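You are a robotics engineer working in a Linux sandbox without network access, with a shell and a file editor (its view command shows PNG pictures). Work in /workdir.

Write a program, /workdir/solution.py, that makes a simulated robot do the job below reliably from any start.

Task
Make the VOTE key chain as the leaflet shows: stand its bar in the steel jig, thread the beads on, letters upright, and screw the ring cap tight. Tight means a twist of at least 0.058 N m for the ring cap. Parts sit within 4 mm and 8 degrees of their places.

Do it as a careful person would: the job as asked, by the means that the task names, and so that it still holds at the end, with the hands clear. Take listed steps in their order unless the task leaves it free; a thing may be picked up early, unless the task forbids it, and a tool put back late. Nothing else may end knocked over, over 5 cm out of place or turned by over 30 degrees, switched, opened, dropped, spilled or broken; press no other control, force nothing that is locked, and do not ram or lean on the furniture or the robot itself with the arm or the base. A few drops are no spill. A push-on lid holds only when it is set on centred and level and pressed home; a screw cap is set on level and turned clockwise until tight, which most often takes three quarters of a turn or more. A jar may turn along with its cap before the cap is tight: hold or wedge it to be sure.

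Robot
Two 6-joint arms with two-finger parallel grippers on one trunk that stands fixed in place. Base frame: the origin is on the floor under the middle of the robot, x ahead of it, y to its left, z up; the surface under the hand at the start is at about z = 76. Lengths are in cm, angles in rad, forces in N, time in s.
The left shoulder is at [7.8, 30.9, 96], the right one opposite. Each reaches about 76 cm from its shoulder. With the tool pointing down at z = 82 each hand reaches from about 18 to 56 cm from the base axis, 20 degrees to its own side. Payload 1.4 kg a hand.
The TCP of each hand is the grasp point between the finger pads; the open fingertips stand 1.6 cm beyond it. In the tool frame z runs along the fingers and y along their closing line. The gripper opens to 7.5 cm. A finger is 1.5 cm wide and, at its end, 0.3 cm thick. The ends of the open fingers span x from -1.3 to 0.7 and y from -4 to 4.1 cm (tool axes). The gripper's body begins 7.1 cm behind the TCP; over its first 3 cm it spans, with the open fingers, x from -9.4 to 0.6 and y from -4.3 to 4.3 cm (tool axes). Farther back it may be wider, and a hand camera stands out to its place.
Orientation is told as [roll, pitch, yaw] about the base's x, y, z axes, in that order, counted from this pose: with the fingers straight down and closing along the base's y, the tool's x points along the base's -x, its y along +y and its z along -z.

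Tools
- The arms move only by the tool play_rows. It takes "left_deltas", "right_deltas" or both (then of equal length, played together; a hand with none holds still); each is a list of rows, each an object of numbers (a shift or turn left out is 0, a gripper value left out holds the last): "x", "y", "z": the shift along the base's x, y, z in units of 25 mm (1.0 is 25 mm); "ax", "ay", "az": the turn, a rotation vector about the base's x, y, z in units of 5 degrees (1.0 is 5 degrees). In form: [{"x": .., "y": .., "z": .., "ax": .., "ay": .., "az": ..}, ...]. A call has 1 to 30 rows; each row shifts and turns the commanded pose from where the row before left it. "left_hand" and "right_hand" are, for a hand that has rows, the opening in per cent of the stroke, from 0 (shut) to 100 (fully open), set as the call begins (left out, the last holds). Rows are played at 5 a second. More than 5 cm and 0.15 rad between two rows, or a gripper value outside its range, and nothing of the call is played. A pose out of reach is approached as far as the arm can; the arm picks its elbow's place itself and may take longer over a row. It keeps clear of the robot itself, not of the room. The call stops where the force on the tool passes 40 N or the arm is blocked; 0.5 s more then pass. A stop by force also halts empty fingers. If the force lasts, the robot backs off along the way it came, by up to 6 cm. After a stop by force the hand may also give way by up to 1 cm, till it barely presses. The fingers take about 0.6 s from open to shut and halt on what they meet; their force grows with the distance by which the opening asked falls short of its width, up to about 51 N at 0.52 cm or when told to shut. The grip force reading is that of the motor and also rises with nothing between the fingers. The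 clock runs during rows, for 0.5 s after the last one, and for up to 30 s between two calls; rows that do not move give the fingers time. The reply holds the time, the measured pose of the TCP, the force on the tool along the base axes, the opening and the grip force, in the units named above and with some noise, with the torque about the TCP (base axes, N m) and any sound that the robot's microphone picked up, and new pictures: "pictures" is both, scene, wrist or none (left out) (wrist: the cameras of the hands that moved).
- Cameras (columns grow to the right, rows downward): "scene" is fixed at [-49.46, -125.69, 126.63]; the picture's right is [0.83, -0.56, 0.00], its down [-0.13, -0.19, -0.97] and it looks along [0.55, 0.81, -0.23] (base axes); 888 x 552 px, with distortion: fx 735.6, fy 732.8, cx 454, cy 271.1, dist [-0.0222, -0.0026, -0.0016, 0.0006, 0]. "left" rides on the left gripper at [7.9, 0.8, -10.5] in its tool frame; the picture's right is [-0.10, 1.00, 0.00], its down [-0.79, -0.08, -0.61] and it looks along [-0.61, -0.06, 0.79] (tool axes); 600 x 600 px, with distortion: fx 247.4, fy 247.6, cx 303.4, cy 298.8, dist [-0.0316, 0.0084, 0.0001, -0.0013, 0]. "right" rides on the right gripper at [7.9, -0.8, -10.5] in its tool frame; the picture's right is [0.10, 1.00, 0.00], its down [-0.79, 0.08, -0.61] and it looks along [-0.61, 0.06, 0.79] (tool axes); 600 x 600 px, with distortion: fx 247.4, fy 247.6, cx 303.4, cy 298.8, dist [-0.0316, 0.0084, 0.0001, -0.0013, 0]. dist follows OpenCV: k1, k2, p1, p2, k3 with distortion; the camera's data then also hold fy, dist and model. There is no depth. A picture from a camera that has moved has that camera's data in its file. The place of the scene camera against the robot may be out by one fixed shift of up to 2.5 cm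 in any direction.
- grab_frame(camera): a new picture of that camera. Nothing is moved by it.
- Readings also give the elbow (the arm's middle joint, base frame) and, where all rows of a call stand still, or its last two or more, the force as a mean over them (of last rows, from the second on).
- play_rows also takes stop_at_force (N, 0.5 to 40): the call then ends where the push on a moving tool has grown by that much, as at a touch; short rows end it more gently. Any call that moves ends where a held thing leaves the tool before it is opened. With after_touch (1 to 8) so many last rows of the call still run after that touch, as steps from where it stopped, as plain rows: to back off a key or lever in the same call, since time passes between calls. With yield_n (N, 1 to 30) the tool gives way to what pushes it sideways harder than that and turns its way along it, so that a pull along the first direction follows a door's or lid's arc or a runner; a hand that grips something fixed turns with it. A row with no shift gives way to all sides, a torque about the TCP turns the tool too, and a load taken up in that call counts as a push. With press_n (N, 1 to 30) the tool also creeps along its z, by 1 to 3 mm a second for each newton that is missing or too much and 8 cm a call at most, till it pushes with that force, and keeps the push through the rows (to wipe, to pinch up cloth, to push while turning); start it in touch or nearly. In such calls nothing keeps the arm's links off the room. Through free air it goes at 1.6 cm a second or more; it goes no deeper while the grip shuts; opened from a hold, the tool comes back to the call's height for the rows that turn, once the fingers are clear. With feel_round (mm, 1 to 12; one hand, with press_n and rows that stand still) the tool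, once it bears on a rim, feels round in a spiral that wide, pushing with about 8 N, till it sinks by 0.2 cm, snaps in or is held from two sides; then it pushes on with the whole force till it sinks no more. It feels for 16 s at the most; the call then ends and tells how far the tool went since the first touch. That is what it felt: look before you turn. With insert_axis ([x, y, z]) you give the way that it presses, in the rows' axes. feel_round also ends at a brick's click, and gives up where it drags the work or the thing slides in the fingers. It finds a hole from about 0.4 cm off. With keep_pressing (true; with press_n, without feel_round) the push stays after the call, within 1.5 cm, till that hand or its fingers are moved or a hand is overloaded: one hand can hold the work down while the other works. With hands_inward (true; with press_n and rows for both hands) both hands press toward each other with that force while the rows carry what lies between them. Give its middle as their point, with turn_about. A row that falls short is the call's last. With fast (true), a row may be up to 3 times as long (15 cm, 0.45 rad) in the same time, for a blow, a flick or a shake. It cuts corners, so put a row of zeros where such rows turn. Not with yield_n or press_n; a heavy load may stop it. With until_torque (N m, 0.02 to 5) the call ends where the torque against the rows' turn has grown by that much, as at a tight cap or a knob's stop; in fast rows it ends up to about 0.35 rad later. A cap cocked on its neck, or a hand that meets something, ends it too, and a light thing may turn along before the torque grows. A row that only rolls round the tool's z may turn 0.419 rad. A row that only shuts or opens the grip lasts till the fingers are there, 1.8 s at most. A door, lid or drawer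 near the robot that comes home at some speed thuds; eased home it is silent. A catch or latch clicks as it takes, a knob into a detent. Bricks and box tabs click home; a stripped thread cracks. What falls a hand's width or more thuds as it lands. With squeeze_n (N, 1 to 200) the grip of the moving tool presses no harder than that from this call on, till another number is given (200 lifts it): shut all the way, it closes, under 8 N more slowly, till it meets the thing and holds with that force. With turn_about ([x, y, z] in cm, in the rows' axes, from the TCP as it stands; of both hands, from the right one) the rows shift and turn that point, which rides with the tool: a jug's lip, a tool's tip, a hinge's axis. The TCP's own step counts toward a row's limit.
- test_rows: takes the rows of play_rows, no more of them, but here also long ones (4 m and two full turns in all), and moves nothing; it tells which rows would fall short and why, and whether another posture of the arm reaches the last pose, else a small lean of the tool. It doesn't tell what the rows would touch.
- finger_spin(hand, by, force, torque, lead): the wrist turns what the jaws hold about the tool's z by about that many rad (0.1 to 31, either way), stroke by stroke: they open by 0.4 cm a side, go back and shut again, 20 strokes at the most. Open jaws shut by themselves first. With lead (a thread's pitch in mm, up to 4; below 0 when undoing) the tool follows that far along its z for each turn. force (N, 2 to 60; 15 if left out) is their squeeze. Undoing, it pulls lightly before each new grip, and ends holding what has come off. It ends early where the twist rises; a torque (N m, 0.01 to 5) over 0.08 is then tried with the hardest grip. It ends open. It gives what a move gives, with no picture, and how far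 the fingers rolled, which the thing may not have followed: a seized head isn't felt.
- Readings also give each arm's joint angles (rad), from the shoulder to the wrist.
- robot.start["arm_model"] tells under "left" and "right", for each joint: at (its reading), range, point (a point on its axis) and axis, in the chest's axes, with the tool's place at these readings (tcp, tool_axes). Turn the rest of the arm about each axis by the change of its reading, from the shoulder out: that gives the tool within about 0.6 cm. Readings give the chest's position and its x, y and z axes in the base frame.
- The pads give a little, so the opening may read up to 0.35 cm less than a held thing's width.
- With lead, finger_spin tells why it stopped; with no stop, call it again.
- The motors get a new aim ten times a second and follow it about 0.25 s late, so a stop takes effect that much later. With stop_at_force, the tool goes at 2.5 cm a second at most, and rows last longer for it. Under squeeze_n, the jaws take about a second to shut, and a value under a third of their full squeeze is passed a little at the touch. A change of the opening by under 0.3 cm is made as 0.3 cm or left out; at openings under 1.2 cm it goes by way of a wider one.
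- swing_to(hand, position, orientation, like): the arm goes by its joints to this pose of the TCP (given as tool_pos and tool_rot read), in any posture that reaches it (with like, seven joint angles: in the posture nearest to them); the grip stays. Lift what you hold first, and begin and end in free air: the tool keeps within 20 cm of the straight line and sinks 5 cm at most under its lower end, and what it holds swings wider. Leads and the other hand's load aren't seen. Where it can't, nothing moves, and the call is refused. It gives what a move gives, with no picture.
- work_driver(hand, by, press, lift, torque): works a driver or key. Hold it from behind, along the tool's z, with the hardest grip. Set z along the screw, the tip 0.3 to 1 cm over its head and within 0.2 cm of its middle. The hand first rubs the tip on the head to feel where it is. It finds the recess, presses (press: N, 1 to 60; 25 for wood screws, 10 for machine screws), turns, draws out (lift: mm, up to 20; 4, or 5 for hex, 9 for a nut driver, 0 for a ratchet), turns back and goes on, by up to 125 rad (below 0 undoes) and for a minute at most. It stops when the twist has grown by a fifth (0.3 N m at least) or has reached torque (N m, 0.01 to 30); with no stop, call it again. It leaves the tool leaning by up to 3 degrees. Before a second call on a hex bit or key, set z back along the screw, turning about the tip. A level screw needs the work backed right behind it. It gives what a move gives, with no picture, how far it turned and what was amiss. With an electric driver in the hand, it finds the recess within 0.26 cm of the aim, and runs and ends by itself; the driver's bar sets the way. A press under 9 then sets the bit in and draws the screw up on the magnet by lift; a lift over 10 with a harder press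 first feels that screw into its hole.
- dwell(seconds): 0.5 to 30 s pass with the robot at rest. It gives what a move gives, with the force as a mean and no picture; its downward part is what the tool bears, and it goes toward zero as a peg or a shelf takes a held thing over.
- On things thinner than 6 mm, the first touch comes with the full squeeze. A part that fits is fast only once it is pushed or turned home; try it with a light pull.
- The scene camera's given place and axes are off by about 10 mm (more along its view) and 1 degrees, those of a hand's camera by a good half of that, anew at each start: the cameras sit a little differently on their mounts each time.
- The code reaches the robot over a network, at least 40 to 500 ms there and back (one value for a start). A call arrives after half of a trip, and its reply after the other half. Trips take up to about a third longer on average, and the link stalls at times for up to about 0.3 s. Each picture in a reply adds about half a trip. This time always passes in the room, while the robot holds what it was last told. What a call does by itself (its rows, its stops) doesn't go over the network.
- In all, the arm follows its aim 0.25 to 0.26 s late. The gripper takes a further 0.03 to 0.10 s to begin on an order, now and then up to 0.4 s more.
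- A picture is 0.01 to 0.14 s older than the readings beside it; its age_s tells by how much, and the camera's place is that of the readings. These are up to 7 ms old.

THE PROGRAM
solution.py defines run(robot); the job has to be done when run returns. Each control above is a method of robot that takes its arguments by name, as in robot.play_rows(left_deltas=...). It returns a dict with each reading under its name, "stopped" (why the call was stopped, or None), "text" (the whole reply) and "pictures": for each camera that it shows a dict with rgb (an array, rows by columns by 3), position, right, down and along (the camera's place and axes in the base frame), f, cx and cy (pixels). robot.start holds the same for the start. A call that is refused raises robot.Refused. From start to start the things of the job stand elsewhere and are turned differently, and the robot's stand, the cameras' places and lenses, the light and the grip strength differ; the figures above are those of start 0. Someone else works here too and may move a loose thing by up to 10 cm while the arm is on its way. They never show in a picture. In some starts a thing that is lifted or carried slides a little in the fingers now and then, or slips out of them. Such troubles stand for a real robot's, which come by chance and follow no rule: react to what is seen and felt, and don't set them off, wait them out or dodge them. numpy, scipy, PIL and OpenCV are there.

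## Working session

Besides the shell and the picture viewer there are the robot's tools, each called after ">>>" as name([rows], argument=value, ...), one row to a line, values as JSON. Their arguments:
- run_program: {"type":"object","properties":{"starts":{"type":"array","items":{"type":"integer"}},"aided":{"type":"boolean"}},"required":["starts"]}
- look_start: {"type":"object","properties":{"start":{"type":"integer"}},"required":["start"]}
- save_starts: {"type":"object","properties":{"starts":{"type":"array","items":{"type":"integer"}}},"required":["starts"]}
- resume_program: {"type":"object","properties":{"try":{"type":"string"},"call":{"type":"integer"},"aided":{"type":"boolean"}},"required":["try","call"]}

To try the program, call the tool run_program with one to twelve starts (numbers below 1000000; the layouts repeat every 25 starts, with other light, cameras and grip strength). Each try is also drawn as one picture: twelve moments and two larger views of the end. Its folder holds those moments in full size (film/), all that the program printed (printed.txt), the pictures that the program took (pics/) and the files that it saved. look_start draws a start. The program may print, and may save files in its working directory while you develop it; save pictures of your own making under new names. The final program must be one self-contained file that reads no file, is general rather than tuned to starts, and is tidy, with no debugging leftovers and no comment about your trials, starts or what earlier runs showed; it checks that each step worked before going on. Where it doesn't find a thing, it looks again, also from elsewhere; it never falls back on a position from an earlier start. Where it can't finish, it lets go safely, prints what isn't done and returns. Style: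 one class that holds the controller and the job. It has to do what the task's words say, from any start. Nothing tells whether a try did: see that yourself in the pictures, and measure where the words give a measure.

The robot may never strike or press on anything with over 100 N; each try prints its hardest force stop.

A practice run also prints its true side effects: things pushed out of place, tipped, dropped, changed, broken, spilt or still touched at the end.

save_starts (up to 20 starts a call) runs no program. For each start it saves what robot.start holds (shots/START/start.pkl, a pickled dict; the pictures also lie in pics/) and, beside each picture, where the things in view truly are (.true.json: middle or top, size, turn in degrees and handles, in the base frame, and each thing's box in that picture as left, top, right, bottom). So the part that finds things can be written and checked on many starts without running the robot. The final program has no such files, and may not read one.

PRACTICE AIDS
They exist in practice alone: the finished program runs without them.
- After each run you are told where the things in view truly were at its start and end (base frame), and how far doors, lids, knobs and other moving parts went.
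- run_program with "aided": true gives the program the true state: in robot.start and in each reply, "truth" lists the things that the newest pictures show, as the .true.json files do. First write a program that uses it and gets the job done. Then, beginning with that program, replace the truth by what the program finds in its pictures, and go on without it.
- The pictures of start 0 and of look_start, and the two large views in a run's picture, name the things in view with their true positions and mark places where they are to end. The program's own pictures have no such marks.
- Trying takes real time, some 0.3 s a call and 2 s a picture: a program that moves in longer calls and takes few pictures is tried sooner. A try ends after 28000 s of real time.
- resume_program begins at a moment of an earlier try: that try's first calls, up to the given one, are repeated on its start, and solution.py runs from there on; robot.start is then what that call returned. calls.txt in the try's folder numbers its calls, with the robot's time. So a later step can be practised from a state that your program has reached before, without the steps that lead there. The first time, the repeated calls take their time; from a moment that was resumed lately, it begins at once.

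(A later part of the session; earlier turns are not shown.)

```bash
cd /workdir; sed -n 40,100p dev/p2.py; cat dev/p2b.py
```

```text
    """How high a part's frame lies over the bar's underside once it is put on."""
    if name not in BEADS:
        return {"bar": 0.0, "cap": BAR_LENGTH - CAP_MOUTH}[name]
    return FOOT[2] + sum(2 * half_height(below) for below in BEADS[:BEADS.index(name)]) + half_height(name)


def body_of(name, T):
    """The middle of a part's thickest piece."""
    return apply(T, SOLIDS[kind_of(name)][0][0])


def corners_of(name):
    signs = np.array(list(itertools.product((-0.5, 0.5), (-0.5, 0.5), np.linspace(-0.5, 0.5, 5))))
    return np.vstack([signs * size + centre for centre, size in SOLIDS[kind_of(name)]])


# A model is a function of the eye's place in the part's frame. It gives the edges seen from there, as rows of
# point, direction, weight of "lighter on its left" and weight of "an edge either way".

def edge(a, b, gap, light=0.0, plain=1.0):
    a, b = np.asarray(a, float), np.asarray(b, float)
    count = max(1, round(norm(b - a) / gap))
    along = (np.arange(count)[:, None] + 0.5) / count
    return np.hstack([a + along * (b - a), np.tile(np.r_[(b - a) / count, light, plain], (count, 1))])


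def outline(points, gap, light=0.0, plain=1.0):
    return np.vstack([edge(a, b, gap, light, plain) for a, b in zip(points, np.roll(points, -1, axis=0))])


def circle(centre, axis, radius, count, light=0.0, plain=1.0):
    """A circle, anticlockwise as seen from where axis points."""
    axis = unit(np.asarray(axis, float))
    u = unit(np.cross(axis, [0.31, 0.83, 0.47]))
    v = np.cross(axis, u)
    angles = np.arange(count)[:, None] * 2 * np.pi / count
    spokes, ways = np.cos(angles) * u + np.sin(angles) * v, np.cos(angles) * v - np.sin(angles) * u
    return np.hstack([centre + radius * spokes, ways * radius * 2 * np.pi / count, np.tile([light, plain], (count, 1))])


def box_edges(eye, centre, size, gap, rim=(0.0, 1.0), brim=(0.0, 0.4), rounding=0.0):
    """A box's edges, with one pair of weights for its outline and one for edges between two faces in view."""
    half, centre, rows = np.array(size) / 2, np.array(centre, float), []
    for k, (i, j) in enumerate(((1, 2), (2, 0), (0, 1))):
        for si, sj in itertools.product((-1, 1), repeat=2):
            seen = int(si * (eye[i] - centre[i]) > half[i]) + int(sj * (eye[j] - centre[j]) > half[j])
            if seen:
                middle, way = centre.copy(), np.eye(3)[k] * (half[k] - 2 * rounding)
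                middle[[i, j]] += si * (half[i] - 0.3 * rounding), sj * (half[j] - 0.3 * rounding)
                inside = centre + (seen == 2) * half[2] * UP
                way *= 1 if np.cross(way, inside - middle) @ (eye - middle) > 0 else -1
                weights = rim if seen == 1 else (0.0, brim[1]) if k == 2 else brim
                rows.append(edge(middle - way, middle + way, gap, *weights))
    return rows


def rod_edges(eye, low, high, radius, gap):
    """The two sides of a round rod on the z axis."""
    side = radius * unit(np.cross(UP, eye))
    return [edge(s * side + low * UP, s * side + high * UP, gap) for s in (-1, 1)]



# ---------------------------------------------------------------- finding things on the bench

CUBE_SIDES = np.array([np.eye(3), rx(np.pi)] + [rz(k * np.pi / 2) @ rx(np.pi / 2) for k in range(4)])


def blobs(mask, places):
    """The places (x, y) of each patch of a mask, the largest first."""
    labels, count = ndimage.label(mask)
    return sorted((places[labels == k + 1][:, :2] for k in range(count)), key=len, reverse=True)


def rectangle(points):
    """The middle, length, breadth and heading of the smallest rectangle round points."""
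    middle, (a, b), angle = cv2.minAreaRect(np.float32(points))
    return np.array(middle), max(a, b), min(a, b), rad(angle) + (np.pi / 2 if b > a else 0.0)


def opened(mask, size):
    return cv2.morphologyEx(np.uint8(mask), cv2.MORPH_OPEN, np.ones((size, size), np.uint8))


def find_board(views):
    """The pose of the wooden board, or None."""
    top = TABLE + BOARD[2]
    image, places = plan_view(views, *BENCH, top, 0.2)
    wood = (image[..., 0] - image[..., 2]) / (image.sum(-1) + 0.1) > 0.1
    for patch in blobs(opened(wood, 9), places):
        middle, length, breadth, yaw = rectangle(patch)
        if abs(length - BOARD[0]) < 3 and abs(breadth - BOARD[1]) < 2.5:
            T = pose(rz(yaw), [*middle, top])
            T = fit(board_model, views_of(views, T[:3, 3], 10, 4.0), T, blurs=(0.8, 0.5, 0.3, 0.15, 0.1))[0]
            ends = [T, T @ pose(rz(np.pi))]
            blocks = [fit(block_model, views_of(views, apply(end, BLOCK_AT), 6), end, (0, 0, 0, 0.1, 0.1, 0.1))[1]
                      for end in ends]
            return ends[int(np.argmax(blocks))]
    return None


def find_table(views):
    """A frame on the table's front edge with x away from the robot, and rows (x, y, how far it is bare all round)."""
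    image, places = plan_view(views, *BENCH, TABLE, 0.25)
    light, tint = image.mean(-1), (image[..., 0] - image[..., 2]) / (image.sum(-1) + 0.1)
    labels, _ = ndimage.label(opened((light > 0.6) & (np.abs(tint) < 0.06), 5))
    bare = (labels > 0) & (np.bincount(labels.ravel())[labels] > 2400)
    front = places[bare.argmax(0), np.arange(bare.shape[1])][bare.any(0)]
    slope, start = stats.siegelslopes(front[:, 0], front[:, 1])
    room = 0.25 * ndimage.distance_transform_edt(np.pad(bare, 1))[1:-1, 1:-1]
    return pose(rz(-np.arctan(slope)), [start, 0.0, TABLE]), np.c_[places[::4, ::4, :2].reshape(-1, 2), room[::4, ::4].ravel()]


def triangulate(views, pairs):
    """The places of matched features that were seen from clearly different directions."""
    places = []
    for i, j, rays_i, rays_j in pairs:
        A, B = views[i].T, views[j].T
        a, b, base = rays_i @ A[:3, :3].T, rays_j @ B[:3, :3].T, B[:3, 3] - A[:3, 3]
        cosine = (a * b).sum(1)
        along = (a @ base - cosine * (b @ base)) / (1 - cosine ** 2 + 1e-9)
        good = (np.abs(epipolar(A, B, rays_i, rays_j)[0]) < 0.8) & (cosine < np.cos(rad(10))) & (along > 3)
        places.append((A[:3, 3] + a * along[:, None])[good])
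    return np.vstack(places)


def find_plane(points, normal, within, width):
    """The unit normal, near the given one, and the points of the plane that holds most of the points."""
    random, best = np.random.default_rng(0), points[:0]
    for a, b, c in points[random.integers(len(points), size=(600, 3))]:
        tried = unit(np.cross(b - a, c - a))
        if abs(tried @ normal) > np.cos(within):
            best = max(best, points[np.abs((points - a) @ tried) < width], key=len)
    if len(best) < 20:
        return None, best
    for _ in range(3):
        middle = best.mean(0)
        found = np.linalg.eigh(np.cov(best.T))[1][:, 0]
        best = points[np.abs((points - middle) @ found) < width]
    return found * np.sign(found @ normal), best


def find_leaflet(views, points, board):
    """The pose of the leaflet that stands behind the board, or None."""
    behind = points - board[:3, 3]
    behind = points[(behind[:, 0] > 0) & (behind[:, 0] < 30) & (behind[:, 2] > 1) & (behind[:, 2] < 32)]
    normal, sheet = find_plane(behind, ry(LEAFLET_LEAN)[:, 0], 0.4, 0.25) if len(behind) > 20 else (None, None)
    if normal is None:
        return None
    R = rz(heading(normal)) @ ry(LEAFLET_LEAN)
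    foot = sheet.mean(0) - R[:, 2] * (sheet[:, 2].mean() - TABLE) / R[2, 2]
    middle = np.array([0.0, 0.0, 10.0])
    seen = views_of(views, foot + R @ middle, 8, 4.0)
    shifts = np.outer(np.arange(-16, 16, 0.3), R[:, 1])
    T = best_of(leaflet_model, seen, foot + R @ middle, [R], shifts, 0.5, 1, middle, 38.0)[0]
    return fit(leaflet_model, seen, T, SLIDING, blurs=(0.4, 0.2))[0]


def sweep(model, views, tiles, turns, heights, blur, size):
    """Poses on square tiles of the bench where a thing of this size seems to be, the likeliest first."""
    shifts, found = grid_of(TILE / 2, blur, heights), []
    for centre in tiles:
        patches = close_ups(views_of(views, centre, 6), centre, 0.8 * TILE + size, blur)
        for R in turns if len(patches) > 1 else ():
            scores = agreement(model, patches, pose(R, centre), np.broadcast_to(R, (len(shifts), 3, 3)), centre + shifts)
            found += [(scores[k], pose(R, centre + shifts[k])) for k in np.argsort(-scores)[:150] if scores[k] > 0.1]
    poses = []
    for _, T in sorted(found, key=lambda pair: -pair[0]):
        if all(np.hypot(*(T[:2, 3] - other[:2, 3])) > 1.3 * size for other in poses):
            poses.append(T)
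    return poses


def best_fit(model, views, options, **how):
    return max((fit(model, views, T, **how) for T in options), key=lambda found: found[1], default=(None, -1.0))


def find_jig(views, tiles, empty, guesses):
    """The jig's pose, at one of the guesses or on the tiles, and how well it fits."""
    model, turns = functools.partial(jig_model, empty=empty), [rz(a) for a in rad(np.arange(0, 180, 15))]

    def options():
        yield from guesses
        yield from sweep(model, views, tiles, turns, (TABLE + JIG[2] - tiles[0][2],), 0.5, 5.0)[:12]

    best = (None, -1.0)
    for T in options():
        if len(seen := views_of(views, T[:3, 3], 7, 2.0)) > 1:
            best = max(best, fit(model, seen, T, SLIDING, blurs=(0.4, 0.2, 0.1, 0.06)), key=lambda found: found[1])
        if best[1] > 0.42:
            break
    return best


def colour_at(views, centre):
    """The white-balanced colour of a bead's body at centre."""
    colours = []
    for view in views:
        spots = [circle(centre, view.T[:3, 3] - centre, radius, 16)[:, :3] for radius in (0.4, 0.65)]
        colours.append(sample(view.rgb, project(view, np.vstack(spots))) / white_of(view))
    return np.vstack(colours)


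def kinds_for(colours):
    """The kinds of part that may show these colours."""
    red, green, blue = (colours / (colours.sum(1, keepdims=True) + 0.05)).T
    if np.mean((red > 0.5) & (green < 0.26)) > 0.25:
        return ["T"]
    if np.mean(blue > 0.43) > 0.25:
        return ["V"]
    if np.mean(colours.max(1) < 0.22) > 0.45:
        return ["bar", "O", "E"]
    return ["E"] if np.mean(blue < 0.16) > 0.4 else ["round", "O", "cap", "E"]


def search(name, views, centre):
    """The pose of a part that lies, stands or leans with its body near centre, and how well it fits."""
    model, kind = model_of(name), kind_of(name)
    near, close = grid_of(0.4, 0.2, (-0.4, 0.0, 0.4)), grid_of(0.1, 0.1, (-0.1, 0.0, 0.1))
    if kind == "cube":
        leans = [np.eye(3)] + [rz(a) @ rx(rad(25)) @ rz(-a) for a in rad(np.arange(0, 360, 60))]
        turns = [lean @ rz(a) for lean in leans for a in rad(np.arange(0, 90, 15))]
        blanks = [fit(blank_model, views, T, blurs=(0.15,))[0] for T in best_of(blank_model, views, centre, turns, near, 0.2, 3)]
        options = [T for blank in blanks
                   for T in best_of(model, views, blank[:3, 3], blank[:3, :3] @ CUBE_SIDES, close, 0.12, 2)]
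        return best_fit(model, views, options)
    if kind == "round":
        turns = [np.eye(3)] + [rz(a) @ rx(rad(tilt)) for tilt, step in ((25, 60), (50, 30), (78, 18))
                               for a in rad(np.arange(0, 360, step))]
        options = best_of(model, views, centre, turns, grid_of(0.5, 0.1), 0.12, 4)
        return best_fit(model, views, options, sway=(0.5, 0.5, 0.5, 0.3, 0.3, 0.07), blurs=(0.12, 0.06))
    if kind == "cap":
        turns = [rz(a) @ rx(rad(tilt)) @ rz(rad(roll)) for a in rad(np.arange(0, 360, 15))
                 for tilt, roll in ((0, 0), (80, 0), (98, 0), (113, 0), (95, -25), (95, 25))]
        options = [T for body in (0.7, RING_HEIGHT)
                   for T in best_of(model, views, centre, turns, near * 1.5, 0.22, 3, body * UP, 5.0)]
        return best_fit(model, views, options)
    turns = [rz(a) for a in rad(np.arange(0, 90, 15))] + [rz(a) @ rx(np.pi / 2 + 0.04) for a in rad(np.arange(0, 360, 6))]
    model = functools.partial(bar_model, BLOCK[2])
    options = [T for body in (1.0, 1.8) for T in best_of(model, views, centre, turns, near, 0.25, 2, body * UP, 13.0)]
    return best_fit(model, views, options)


def best_first(finds):
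    return sorted(finds, key=lambda find: -find.score)


def squared_up(name, T):
    """T without its tilt, where the part rests nearly flat on one of its faces."""
    axes = T[:3, :3].T if kind_of(name) == "cube" else T[None, :3, 2]
    axis = axes[np.abs(axes[:, 2]).argmax()]
    axis = axis * np.sign(axis[2])
    within = {"cube": 10, "round": 14}.get(kind_of(name), 5)
    return pose(turn_onto(axis, UP) @ T[:3, :3], T[:3, 3]) if angle_between(axis, UP) < rad(within) else T
```

```bash
cd /workdir; cat dev/p3.py
```

```text
# ---------------------------------------------------------------- room for the hand

def finger_section(z):
    """A finger's back edge, front edge and thickness at the tool's z."""
    return [np.interp(-z, -FINGER[:, 0], FINGER[:, k]) for k in (1, 2, 3)]


@functools.cache
def hand_shape(hand):
    """Balls (x, y, z, radius, finger) that cover a hand; finger is -1 or 1 for those that ride on one."""
    balls = []
    for z in np.r_[1.6:-0.5:-0.3, -1.0:-6.3:-0.65]:
        back, front, thick = finger_section(z)
        gap = 0.3 if z > -0.9 else 0.7
        for x in np.linspace(back, front, int((front - back) / gap) + 2):
            for y in np.linspace(0, thick, int(thick / 0.9) + 2):
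                balls += [(x, side * y, z, 0.0, side) for side in (-1, 1)]
    balls += [(x, y, z, 1.0, 0) for x in np.linspace(-8.8, 0.6, 9) for y in np.linspace(-3.8, 3.8, 7)
              for z in (-7.1, -9.4)]
    balls += [(-4.4, 0.0, z, 3.6, 0) for z in (-11.5, -13.5, -15.5)]
    balls += [(x, 0.8 * SIDE[hand], -11.5, 0.9, 0) for x in np.arange(0.0, 7.0)]
    balls += [(8.3, 0.8 * SIDE[hand], -11.0, 2.4, 0)]
    return np.array(balls)


def hand_balls(hand, T, width):
    """The centres and radii of balls that cover the hand at T and its forearm."""
    shape = hand_shape(hand)
    centres = apply(T, shape[:, :3] + np.outer(shape[:, 4], [0.0, width / 2, 0.0]))
    q = joints_for(T, hand)
    if q is None:
        return centres, shape[:, 3]
    chain = arm_chain(q, hand)[0]
    arm = np.vstack([np.linspace(chain[1], chain[2], 7), np.linspace(chain[2], chain[3], 3)])
    return np.vstack([centres, arm]), np.r_[shape[:, 3], [4.0] * 7, [4.8] * 3]


def thinned(centres, radii):
    """Fewer balls, for distances that need not be exact."""
    keep = (radii > 0) | (np.arange(len(radii)) % 5 == 0)
    return centres[keep], radii[keep]


def box(T, centre, size):
    return T @ pose(p=centre), np.array(size, float) / 2


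def clearance(centres, radii, boxes, least=10.0):
    """The least gap between balls and boxes, up to least."""
    columns = np.ascontiguousarray(centres.T)
    low, high = (columns - radii).min(1), (columns + radii).max(1)
    middles, reaches = np.array([T[:3, 3] for T, _ in boxes]).reshape(-1, 3), [half @ half for _, half in boxes]
    bounds = norm(middles - np.clip(middles, low, high), axis=1) - np.sqrt(reaches)
    for k in np.argsort(bounds):
        if bounds[k] > max(least, 0.0):
            break
        T, half = boxes[k]
        over = np.abs(T[:3, :3].T @ (columns - T[:3, 3:])) - half[:, None]
        outside = np.sqrt((np.maximum(over, 0.0) ** 2).sum(0))
        least = min(least, (outside + np.minimum(over.max(0), 0.0) - radii).min())
    return least


def is_hidden(place, sight, boxes):
    """Whether one of the boxes stands in front of a place that is seen along this line."""
    return clearance(place - np.outer(np.arange(1.7, 10.0, 0.4), unit(sight)), 0.3, boxes, 0.0) < 0


def body_gap(q, hand):
    """The gap that a hand and its wrist leave to the robot's body at these joint angles, up to 3."""
    T = arm_chain(q, hand)[1]
    if min(apply(T, [WRIST, (8.3, 0.0, -11.0), (0.0, 0.0, 0.0)])[:, 0]) > 26.0:
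        return 3.0
    return clearance(*hand_balls(hand, T, STROKE), [box(np.eye(4), *solid) for solid in BODY], 3.0)


def cheapest_way(costs, is_free):
    """The stops that follow stop 0 on the cheapest way to stop 1 over free legs, or None if none is soon found."""
    free = set()
    for _ in range(300):
        toward, way = csgraph.dijkstra(costs, indices=1, return_predecessors=True)[1], [0]
        while toward[way[-1]] >= 0:
            way.append(toward[way[-1]])
        for leg in zip(way, way[1:]):
            if leg not in free and not is_free(*leg):
                costs[leg] = costs[leg[::-1]] = np.inf
                break
            free.add(leg)
        else:
            return way[1:] or None
    return None


def hand_mask(lens, eye, width, size):
    """1 where a camera, at eye in a gripper's tool frame, sees past that gripper to what it holds."""
    camera, mask = Record(lens=lens, T=eye), np.ones(size, np.uint8)
    solids = [list(itertools.product((-9.4, 1.3), (-4.9, 4.9), (-6.2, -11.0))),
              list(itertools.product((-7.0, -1.5), (-3.2, 3.2), (-9.0, -15.0)))]
    for side in (-1, 1) if abs(eye[1, 3]) < 3 else (np.sign(eye[1, 3]),):
        sections = [list(itertools.product((back, front), (side * width / 2, side * (width / 2 + thick)), (z,)))
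                    for z, back, front, thick in np.vstack([FINGER, [-7.6, *FINGER[-1, 1:]]])]
        solids += [a + b for a, b in zip(sections, sections[1:])]
    for corners in solids:
        if apply(inv(eye), corners)[:, 2].min() > 0.5:
            cv2.fillConvexPoly(mask, cv2.convexHull(np.int32(np.round(project(camera, corners)))), 0)
    return cv2.erode(mask, np.ones((3, 3), np.uint8))


def past_finger(model, T, width, eye):
    """The model of a part that is held at T in the tool frame, without the edges that the nearer finger hides."""
    rows, side = model(eye), np.sign(apply(T, eye)[1])
    finger = [(x, side * (width / 2 + y), min(z, 1.5)) for z, back, front, thick in FINGER[:4]
              for x in (back + 0.15, front - 0.1) for y in (0.0, 0.7 * thick)]
    shadow = ConvexHull(np.vstack([eye, 2 * apply(inv(T), finger) - eye])).equations
    seen = (rows[:, :3] @ shadow[:, :3].T + shadow[:, 3]).max(1) > 0.06
    return np.c_[rows[:, :6], rows[:, 6:] * seen[:, None]]


# ---------------------------------------------------------------- ways to hold and to rest the parts

PITCHES, YAWS = rad(np.arange(-180, 180, 7.5)), rad(np.arange(0, 360, 15))


def hover_for(name):
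    """How high over its hold on a part the hand may travel."""
    return HOVER + 3.5 * (name == "bar")


def grasp(key, R, point, inside, width, spare=1.2, cost=0.0):
    """A hold with the tool's axes R and the part's point at inside in the tool frame.

    Holds that the part's symmetry makes alike have the same key.
    """
    return Record(key=key, T=pose(R, point - R @ inside), point=np.array(point, float), width=width,
                  opening=width + spare, cost=cost)


def clears_ring(option):
    """Whether fingers that hold the cap like this keep off its ring."""
    x, y, z = apply(inv(option.T), circle(RING_HEIGHT * UP, (0, 1, 0), RING, 40)[:, :3]).T
    back, front, _ = finger_section(z)
    return np.max([back - x, x - front, z - FINGER[0, 0], option.width / 2 - np.abs(y)], axis=0).min() > WIRE + 0.08


def cap_grasps():
    """Holds on the cap's barrel, on its ring as it stands, and across the ring's rim as it lies."""
    found = []
    for k, pitch in enumerate(PITCHES):
        if rad(70) < abs(pitch) < rad(130):
            for (j, yaw), (depth, *how) in itertools.product(enumerate(YAWS), ((1.2, 1.2, 0.0), (1.2, 0.6, 0.5), (1.42, 0.6, 2.0))):
                barrel = (grasp(("barrel", k, j % 12), aim(yaw, pitch), height * UP, (0.1, 0.0, depth), 2 * BARREL, *how)
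                          for height in (0.6, 0.45, 0.3))
                found += itertools.islice(filter(clears_ring, barrel), 1)
        elif rad(-10) < pitch < rad(50):
            how = (RING_HEIGHT * UP, (0.0, 0.0, 0.8))
            found += [grasp(("ring flat", k), aim(yaw, pitch), *how, 2 * WIRE, 2.6) for yaw in YAWS[::12]]
            found += [grasp(("ring edges", k), aim(yaw, pitch), *how, 2 * (RING + WIRE), 1.6) for yaw in YAWS[6::12]]
    for key in itertools.product(["rim"], range(-45, 46, 15), (90, 270), (-24, -12, 0, 12, 24, 36)):
        along, yaw, pitch = rad(key[1:])
        inside = (0.05 + np.clip(0.6 * pitch, -0.25, 0.25), 0.0, 1.35)
        for side, (spare, cost) in itertools.product((rz(0.0), rz(np.pi)), ((1.0, 3.0), (0.5, 3.5))):
            R = side @ ry(along) @ rx(np.pi / 2) @ aim(yaw, pitch)
            found.append(grasp(key, R, RING_HEIGHT * UP, inside, 2 * (RING + WIRE), spare, cost))
    return found


@functools.cache
def grasps_for(kind):
    if kind == "cap":
        return cap_grasps()
    found, centre = [], np.zeros(3)
    for k, pitch in enumerate(PITCHES):
        level, across = [aim(yaw, pitch) for yaw in YAWS], [rx(s * np.pi / 2) @ aim(0.0, pitch) for s in (-1, 1)]
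        if kind == "cube":
            for depth, spare, cost in ((1.15, 1.2, 0.0), (1.15, 0.6, 0.5), (1.55, 0.8, 0.8), (1.85, 0.6, 1.5)):
                how = (centre, (0.1, 0.0, depth), 2 * CUBE, spare, cost)
                found += [grasp(("letters", k), R, *how) for R in level[::6]]
                found += [grasp(("holes", s, k % 12), R, *how) for s, R in enumerate(across)]
        elif kind == "round":
            for spare, cost in ((1.2, 0.0), (0.6, 0.5)):
                found += [grasp(("waist", k), R, centre, (0.15, 0.0, 1.2), 2 * BALL, spare, cost) for R in level]
                found += [grasp(("holes",), R, centre, (0.15, 0.0, 1.25), 2 * BALL_HALF, spare, cost) for R in across]
        else:
            found += [grasp(("shaft", k, j % 6), R, 7.0 * UP, (0.0, 0.0, 0.5), 2 * SHAFT, 1.6) for j, R in enumerate(level)]
    return found


def holds_of(name, hands=HANDS, without=()):
    """The pairs of hand and kind of hold that there are for a part."""
    return {(hand, option.key) for hand in hands for option in grasps_for(kind_of(name)) if option.key[0] not in without}


def rests_for(kind):
    """The poses in which a part may be put down, over the origin."""
    if kind == "cube":
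        return [pose(rz(yaw) @ side, CUBE * UP) for side in CUBE_SIDES for yaw in YAWS[:6]]
    if kind == "round":
        lying = [pose(rz(yaw) @ CUBE_SIDES[2], BALL * UP) for yaw in YAWS[:12:3]]
        return lying + [pose(side, BALL_HALF * UP) for side in CUBE_SIDES[:2]]
    if kind == "bar":
        return [pose(rz(yaw)) for yaw in YAWS[:6]]
    return [pose(rz(yaw)) @ pose(rx(rad(tilt)) @ rz(rad(roll)), (0.0, 2.0, height)) for yaw in YAWS[::2]
            for tilt, roll, height in ((98, 0, 0.8), (91, 24, 0.7), (91, -24, 0.7))]
```

```bash
cd /workdir; cat dev/p4.py
```

```text
# ---------------------------------------------------------------- the controller and the job

class KeyChainJob:
    def __init__(self, robot):
        self.robot = robot
        self.reply = robot.start
        self.mount = {hand: inv(reading_pose(robot.start, hand)) @ camera_pose(robot.start["pictures"][hand])
                      for hand in HANDS}
        self.lens = {hand: lens_of(robot.start["pictures"][hand]) for hand in HANDS}
        self.size = robot.start["pictures"]["right"]["rgb"].shape[:2]
        self.errors = {hand: np.zeros(len(ARM_ERROR)) for hand in HANDS}
        self.level = np.eye(4)
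        self.command = {hand: reading_pose(robot.start, hand) for hand in HANDS}
        self.lead = {hand: np.zeros(3) for hand in HANDS}
        self.bias = {hand: np.zeros(3) for hand in HANDS}
        self.high, self.views, self.pairs = [], [], []
        self.board = self.edge = self.leaflet = self.bare = None
        self.parts, self.misses = {}, []
        self.load = dict.fromkeys(HANDS)
        self.mounted, self.placed, self.looks_left = [], 0, dict.fromkeys(LETTERS, 4)
        self.turned, self.tight = 0.0, False
        self.attempt, self.setbacks = (None, None), collections.Counter()
        self.random = np.random.default_rng(0)

    # ------------------------------------------------------------ where the hands are

    def eye(self, hand):
        return nudged(self.mount[hand], self.errors[hand][6:])

    def joints(self, hand):
        return joints_for(reading_pose(self.reply, hand), hand)

    def tool_at(self, hand, q):
        """The true pose of the fingers where the joints read q."""
        return shifted(self.level @ arm_chain(q + joint_error(q, hand, self.errors[hand]), hand)[1], self.bias[hand])

    def tool(self, hand):
        return self.tool_at(hand, self.joints(hand))

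    def joints_to_read(self, hand, T):
        """What the joints read with the fingers truly at T, or None out of reach."""
        q = joints_for(inv(self.level) @ shifted(T, -self.bias[hand]), hand)
        return None if q is None else q - joint_error(q, hand, self.errors[hand])

    def slack(self, hand, T):
        """How far the arm is from a joint's end or the robot's body with the fingers at T; negative out of reach."""
        q = self.joints_to_read(hand, T)
        least = -1.0 if q is None else min(((q - JOINT_LOW) * LOW_WEIGHT).min(), (JOINT_HIGH - q).min())
        return least if least < -0.1 or (gap := body_gap(q, hand)) >= 3.0 else min(least, 0.05 * gap)

    def width(self, hand):
        return self.reply[hand + "_width"]

    # ------------------------------------------------------------ moving

    def play(self, paths, widths=None, **options):
        """Commands a list of poses, as they are read, for each hand; tells why it stopped, if it did."""
        count = max(map(len, paths.values()))
        rows = {}
        for hand, path in paths.items():
            poses = [self.command[hand]] + path + path[-1:] * (count - len(path))
            steps = [between(a, b) / np.repeat([rad(5), 2.5], 3) for a, b in zip(poses, poses[1:])]
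            rows[hand] = [dict(zip(("ax", "ay", "az", "x", "y", "z"), map(float, step))) for step in steps]
            self.command[hand] = path[-1]
        for hand, width in (widths or {}).items():
            options[hand + "_hand"] = float(np.clip(100 * width / STROKE, 0, 100))
        for first in range(0, count, 30):
            deltas = {hand + "_deltas": rows[hand][first:first + 30] for hand in rows}
            self.reply = self.robot.play_rows(**deltas, **options)
            if why := self.reply["stopped"] or "out of reach" * ("out of reach" in self.reply["text"]):
                break
        for hand in paths:
            reading = reading_pose(self.reply, hand)
            if why or norm(between(reading, self.command[hand])[3:]) > 2.5:
                self.command[hand], self.lead[hand] = reading, np.zeros(3)
        return why

    def move(self, paths, widths=None, **options):
        """Plays paths along which nothing should be met."""
        if why := self.play(paths, widths, **options):
            raise RuntimeError("a move was cut short: %s" % why)

    def grip(self, hand, width, **options):
        self.move({hand: [self.command[hand]]}, {hand: width}, **options)

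    def joint_path(self, hand, stops, step=3.5):
        """Poses, as they are read, along straight lines in the joints from here through these joint angles."""
        # The arm's own command drifts from the sum of the rows, so it is reckoned anew from the reading.
        self.command[hand] = nudged(self.command[hand], 0.7 * between(self.command[hand], reading_pose(self.reply, hand)))
        path, q = [], joints_for(self.command[hand], hand)
        q = self.joints(hand) if q is None else q
        for goal in stops:
            fine = [arm_chain(a, hand)[1] for a in np.linspace(q, goal, 13)]
            longest = max(max(norm(d[3:]) / step, norm(d[:3]) / 0.135) for d in map(between, fine, fine[1:]))
            path += [arm_chain(a, hand)[1] for a in np.linspace(q, goal, int(12 * longest) + 2)[1:]] + fine[-1:]
            q = goal
        self.lead[hand], self.bias[hand] = np.zeros(3), np.zeros(3)
        # A nearly straight arm takes longer to come to rest.
        return path + path[-1:] * (4 if q[2] < 1.0 else 0)

    def line_path(self, hand, stops, step):
        """Poses, as they are read, that take the fingers straight through these true poses."""
        path = [self.command[hand]]
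        for T in stops:
            if self.slack(hand, T) < -0.02:
                raise RuntimeError("the way leads out of the arm's reach")
            start = path[-1]
            way = between(start, shifted(arm_chain(self.joints_to_read(hand, T), hand)[1], self.lead[hand]))
            count = int(max(norm(way[3:]) / step, norm(way[:3]) / 0.11)) + 1
            path += [nudged(start, way * k / count) for k in range(1, count + 1)]
        return path[1:]

    def slide(self, hand, *stops, step=0.5, **options):
        self.move({hand: self.line_path(hand, stops, step)}, **options)

    def lower(self, hand, T, rise=0.6, step=0.3, landed=False):
        """After a move down, brings the fingers down onto T with the lead that the joints' friction then needs."""
        trail = self.command[hand][:3, 3] - reading_pose(self.reply, hand)[:3, 3]
        self.lead[hand] = np.clip(self.lead[hand] + [0.7, 0.7, 0.0 if landed else 0.7] * (trail - self.lead[hand]), -0.6, 0.6)
        self.slide(hand, shifted(T, rise * UP), T, step=step)

    def obstacles(self, without=()):
        """Boxes that cover the bench and what stands on it."""
        boxes = [box(self.edge, (39.7, 0.0, -2.5), (80.0, 300.0, 5.0)), box(self.board, -BOARD[2] / 2 * UP, BOARD),
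                 box(self.board, BLOCK_AT + BLOCK[2] / 2 * UP, BLOCK),
                 box(self.leaflet, (4.85, 0.0, 15.5), (10.0, LEAFLET[0] + 1.5, 32.0)),
                 box(self.edge, (apply(inv(self.edge), self.leaflet[:3, 3])[0] + 20.0, 0.0, 15.0), (20.0, 300.0, 30.0))]
        boxes += [box(self.board, peg + 0.2 * UP, (0.35, 0.35, 0.5)) for peg in PEGS]
        for name, T in self.parts.items():
            if name not in without and not self.is_held(name):
                boxes += [box(T, *solid) for solid in SOLIDS[kind_of(name)]]
        return boxes

    def is_held(self, name):
        return any(load is not None and load.name == name for load in self.load.values())

    def balls(self, hand, T, width):
        """The centres and radii of balls that cover a hand at T, its forearm and its load."""
        centres, radii = hand_balls(hand, T, width)
        if (load := self.load[hand]) is None:
            return centres, radii
        corners = apply(T @ load.T, corners_of(load.name))
        return np.vstack([centres, corners]), np.r_[radii, np.zeros(len(corners))]

    def other_balls(self, hand):
        return thinned(*self.balls(OTHER[hand], self.tool(OTHER[hand]), self.width(OTHER[hand])))

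    def room(self, hand, T, width, boxes, other=None):
        """The least gap that the hand at T leaves to these boxes and to the balls of the other hand."""
        centres, radii = self.balls(hand, T, width)
        gap = clearance(centres, radii, boxes, 3.0)
        if other is not None:
            centres, radii = thinned(centres, radii)
            gap = min(gap, (distance.cdist(centres, other[0]) - radii[:, None] - other[1]).min() - 2.0)
        return gap

    def withdraw(self, hand, length=4.0):
        """Draws a hand off what it is near, in the direction that leaves it the most room."""
        T, boxes, other = self.tool(hand), self.obstacles(), self.other_balls(hand)
        back, inward = -T[:3, 2], unit((shoulder(hand) - T[:3, 3]) * [1, 1, 0])

        def merit(way):
            stops = [shifted(T, share * length * way) for share in (0.1, 0.2, 0.35, 0.6, 1.0)]
            gaps = [min(self.room(hand, stop, self.width(hand), boxes, other), 2.0) for stop in stops]
            return gaps[-1] + sum(gap + 20 * min(gap, 0.1) for gap in gaps) - 50 * (self.slack(hand, stops[-1]) < 0.02)

        ways = unit(np.array([UP, back, back + UP, back * [1, 1, 0.01], inward + UP, inward]))
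        self.slide(hand, shifted(T, length * max(ways, key=lambda way: merit(way) + 0.2 * way[2])))

    def route(self, hand, goal, width):
        """Joint angles through which the hand gets to goal with room around it and its load, or None."""
        boxes, other, start = self.obstacles(), self.other_balls(hand), self.tool(hand)
        ends = [(T[:3, 3], self.room(hand, T, width, boxes, other)) for T in (start, goal)]
        if ends[1][1] < 0:
            return None

        def is_free(q):
            T = self.tool_at(hand, q)
            wanted = min([1.5] + [gap - 0.2 + 0.15 * norm(T[:3, 3] - end) for end, gap in ends])
            return self.room(hand, T, width, boxes, other) >= wanted and body_gap(q, hand) > 0.4

        def leg_is_free(a, b):
            return all(map(is_free, np.linspace(a, b, int(np.abs(b - a) @ LEVERS / 1.5) + 2)[1:-1]))

        vias = [pose(aim(-0.3 * SIDE[hand], 0.4), [x, 20.0 * SIDE[hand], 98.0]) for x in (30.0, 40.0)]
        for T in (start, goal):
            high = max(97 - T[2, 3], 2)
            vias += [shifted(T, by) for by in ([0, 0, 4], [0, 0, 10], [-3, 0, 8], [-6, 0, high], [-12, 0, 6], -6 * T[:3, 2])]
        stops = [self.joints(hand), self.joints_to_read(hand, goal)]
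        vias = [self.joints_to_read(hand, T) for T in vias if self.slack(hand, T) > 0.02]
        for _ in range(3):
            stops += filter(is_free, vias)
            # A leg counts by its length, and for more where a load that slipped would miss the table.
            places = apply(inv(self.edge), [self.tool_at(hand, q)[:3, 3] for q in stops])
            overhang = np.maximum(3.0 - places[:, 0], 0.0) * (self.load[hand] is not None)
            costs = distance.cdist(stops, stops, w=LEVERS ** 2) + 1.0 + 2 * (overhang + overhang[:, None])
            if way := cheapest_way(costs, lambda a, b: leg_is_free(stops[a], stops[b])):
                return [stops[k] for k in way]
            shares = self.random.choice([0.0, 0.0, 0.3, 0.7, 1.0, 1.0], (50, 1))
            vias = stops[0] + shares * (stops[1] - stops[0]) + 0.3 * self.random.standard_normal((50, 6))
            vias = np.clip(vias, JOINT_LOW + 0.1 / LOW_WEIGHT, JOINT_HIGH - 0.1)
        return None

    def try_travel(self, hand, goal, width=None):
        """Takes a hand to goal through free air, sending the other hand aside if need be; False with no free way."""
        if self.slack(hand, goal) < 0:
            return False
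        span = max(self.width(hand), width or 0.0)
        if self.room(hand, goal, span, [], self.other_balls(hand)) < 1.0 or (way := self.route(hand, goal, span)) is None:
            self.park(OTHER[hand])
            if width is not None and width < span:
                self.grip(hand, span := width)
            way = self.route(hand, goal, span)
        if way is not None:
            self.move({hand: self.joint_path(hand, way)}, None if width is None else {hand: width})
        return way is not None

    def travel(self, hand, goal, width=None):
        if not self.try_travel(hand, goal, width):
            raise RuntimeError("no free way for the %s hand" % hand)

    def park(self, hand):
        goal = pose(aim(0.0, 0.35), [30.0, 42.0 * SIDE[hand], 97.0])
        if norm(self.tool(hand)[:3, 3] - goal[:3, 3]) > 2:
            way = self.route(hand, goal, self.width(hand))
            if way is not None:
                self.move({hand: self.joint_path(hand, way)})

    # ------------------------------------------------------------ looking

    def snap(self, hand):
        """A picture from a hand's camera, placed by the arm's readings."""
        picture = self.robot.grab_frame(camera=hand)["pictures"][hand]
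        q = joints_for(camera_pose(picture) @ inv(self.mount[hand]), hand)
        return self.located(Record(hand=hand, rgb=picture["rgb"], lens=self.lens[hand], q=q, mount=self.mount[hand]))

    def located(self, view):
        """The view with its pose and the mask of what both hands leave clear, as their poses are now known."""
        hand, other = view.hand, OTHER[view.hand]
        view.T = self.tool_at(hand, view.q) @ self.eye(hand)
        past_other = hand_mask(view.lens, inv(self.tool(other)) @ view.T, self.width(other), self.size)
        view.clear = hand_mask(view.lens, self.eye(hand), self.width(hand), self.size) & cv2.erode(past_other, None)
        return view

    def viewpoint(self, hand, target, reach, dislike, other=None):
        """The cost and the pose from which a hand's camera best sees target, given a dislike of each line of sight."""
        eye, width, here = self.eye(hand), self.width(hand), self.tool(hand)
        mask = cv2.erode(hand_mask(self.lens[hand], eye, width, self.size), np.ones((51, 51), np.uint8))
        boxes, options = self.obstacles() + [box(self.edge, (40.0, 0.0, 2.5), (80.0, 300.0, 5.0))], []
        for yaw, pitch, below in itertools.product(heading(target - shoulder(hand)) + rad(np.arange(-90, 91, 15)),
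                                                   rad([-10, 5, 20, 35, 48, 60]), rad([0, 12, 24, 36])):
            R = aim(yaw, pitch)
            sight = eye[:3, :3] @ [0.0, -np.sin(below), np.cos(below)]
            if sample(mask, project(Record(lens=self.lens[hand], T=eye), eye[:3, 3] + sight)) < 1:
                continue
            sight = R @ sight
            cost = dislike(sight)
            for far in (1.0, 1.25, 1.6, 2.1):
                T = pose(R, target - reach * far * sight - R @ eye[:3, 3])
                way = 0.1 * norm(T[:3, :3] - here[:3, :3]) + norm(T[:3, 3] - here[:3, 3]) / 100
                options.append((far + cost + way, T))
        for cost, T in sorted(options, key=lambda option: option[0]):
            if self.slack(hand, T) > 0.06 and self.room(hand, T, width, boxes, other) > 1.5:
                return cost, T
        return np.inf, None

    def inspect(self, target, count, hands=HANDS, reach=13.0, slope=rad(60), apart=0.7):
        """New views of a place from different sides."""
        def dislike(sight):
            novelty = min([angle_between(sight, target - view.T[:3, 3]) for view in views] + [apart])
            return 0.8 * abs(dip(sight) - slope) - 2 * novelty + is_hidden(target, sight, boxes)

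        views, boxes = [], self.obstacles()
        for _ in range(count):
            options = [(*self.viewpoint(hand, target, reach, dislike), hand) for hand in hands]
            for _, T, hand in sorted(options, key=lambda option: option[0] + 2 * (self.load[option[2]] is not None)):
                if T is not None and self.try_travel(hand, T):
                    views.append(self.snap(hand))
                    break
        return views
```

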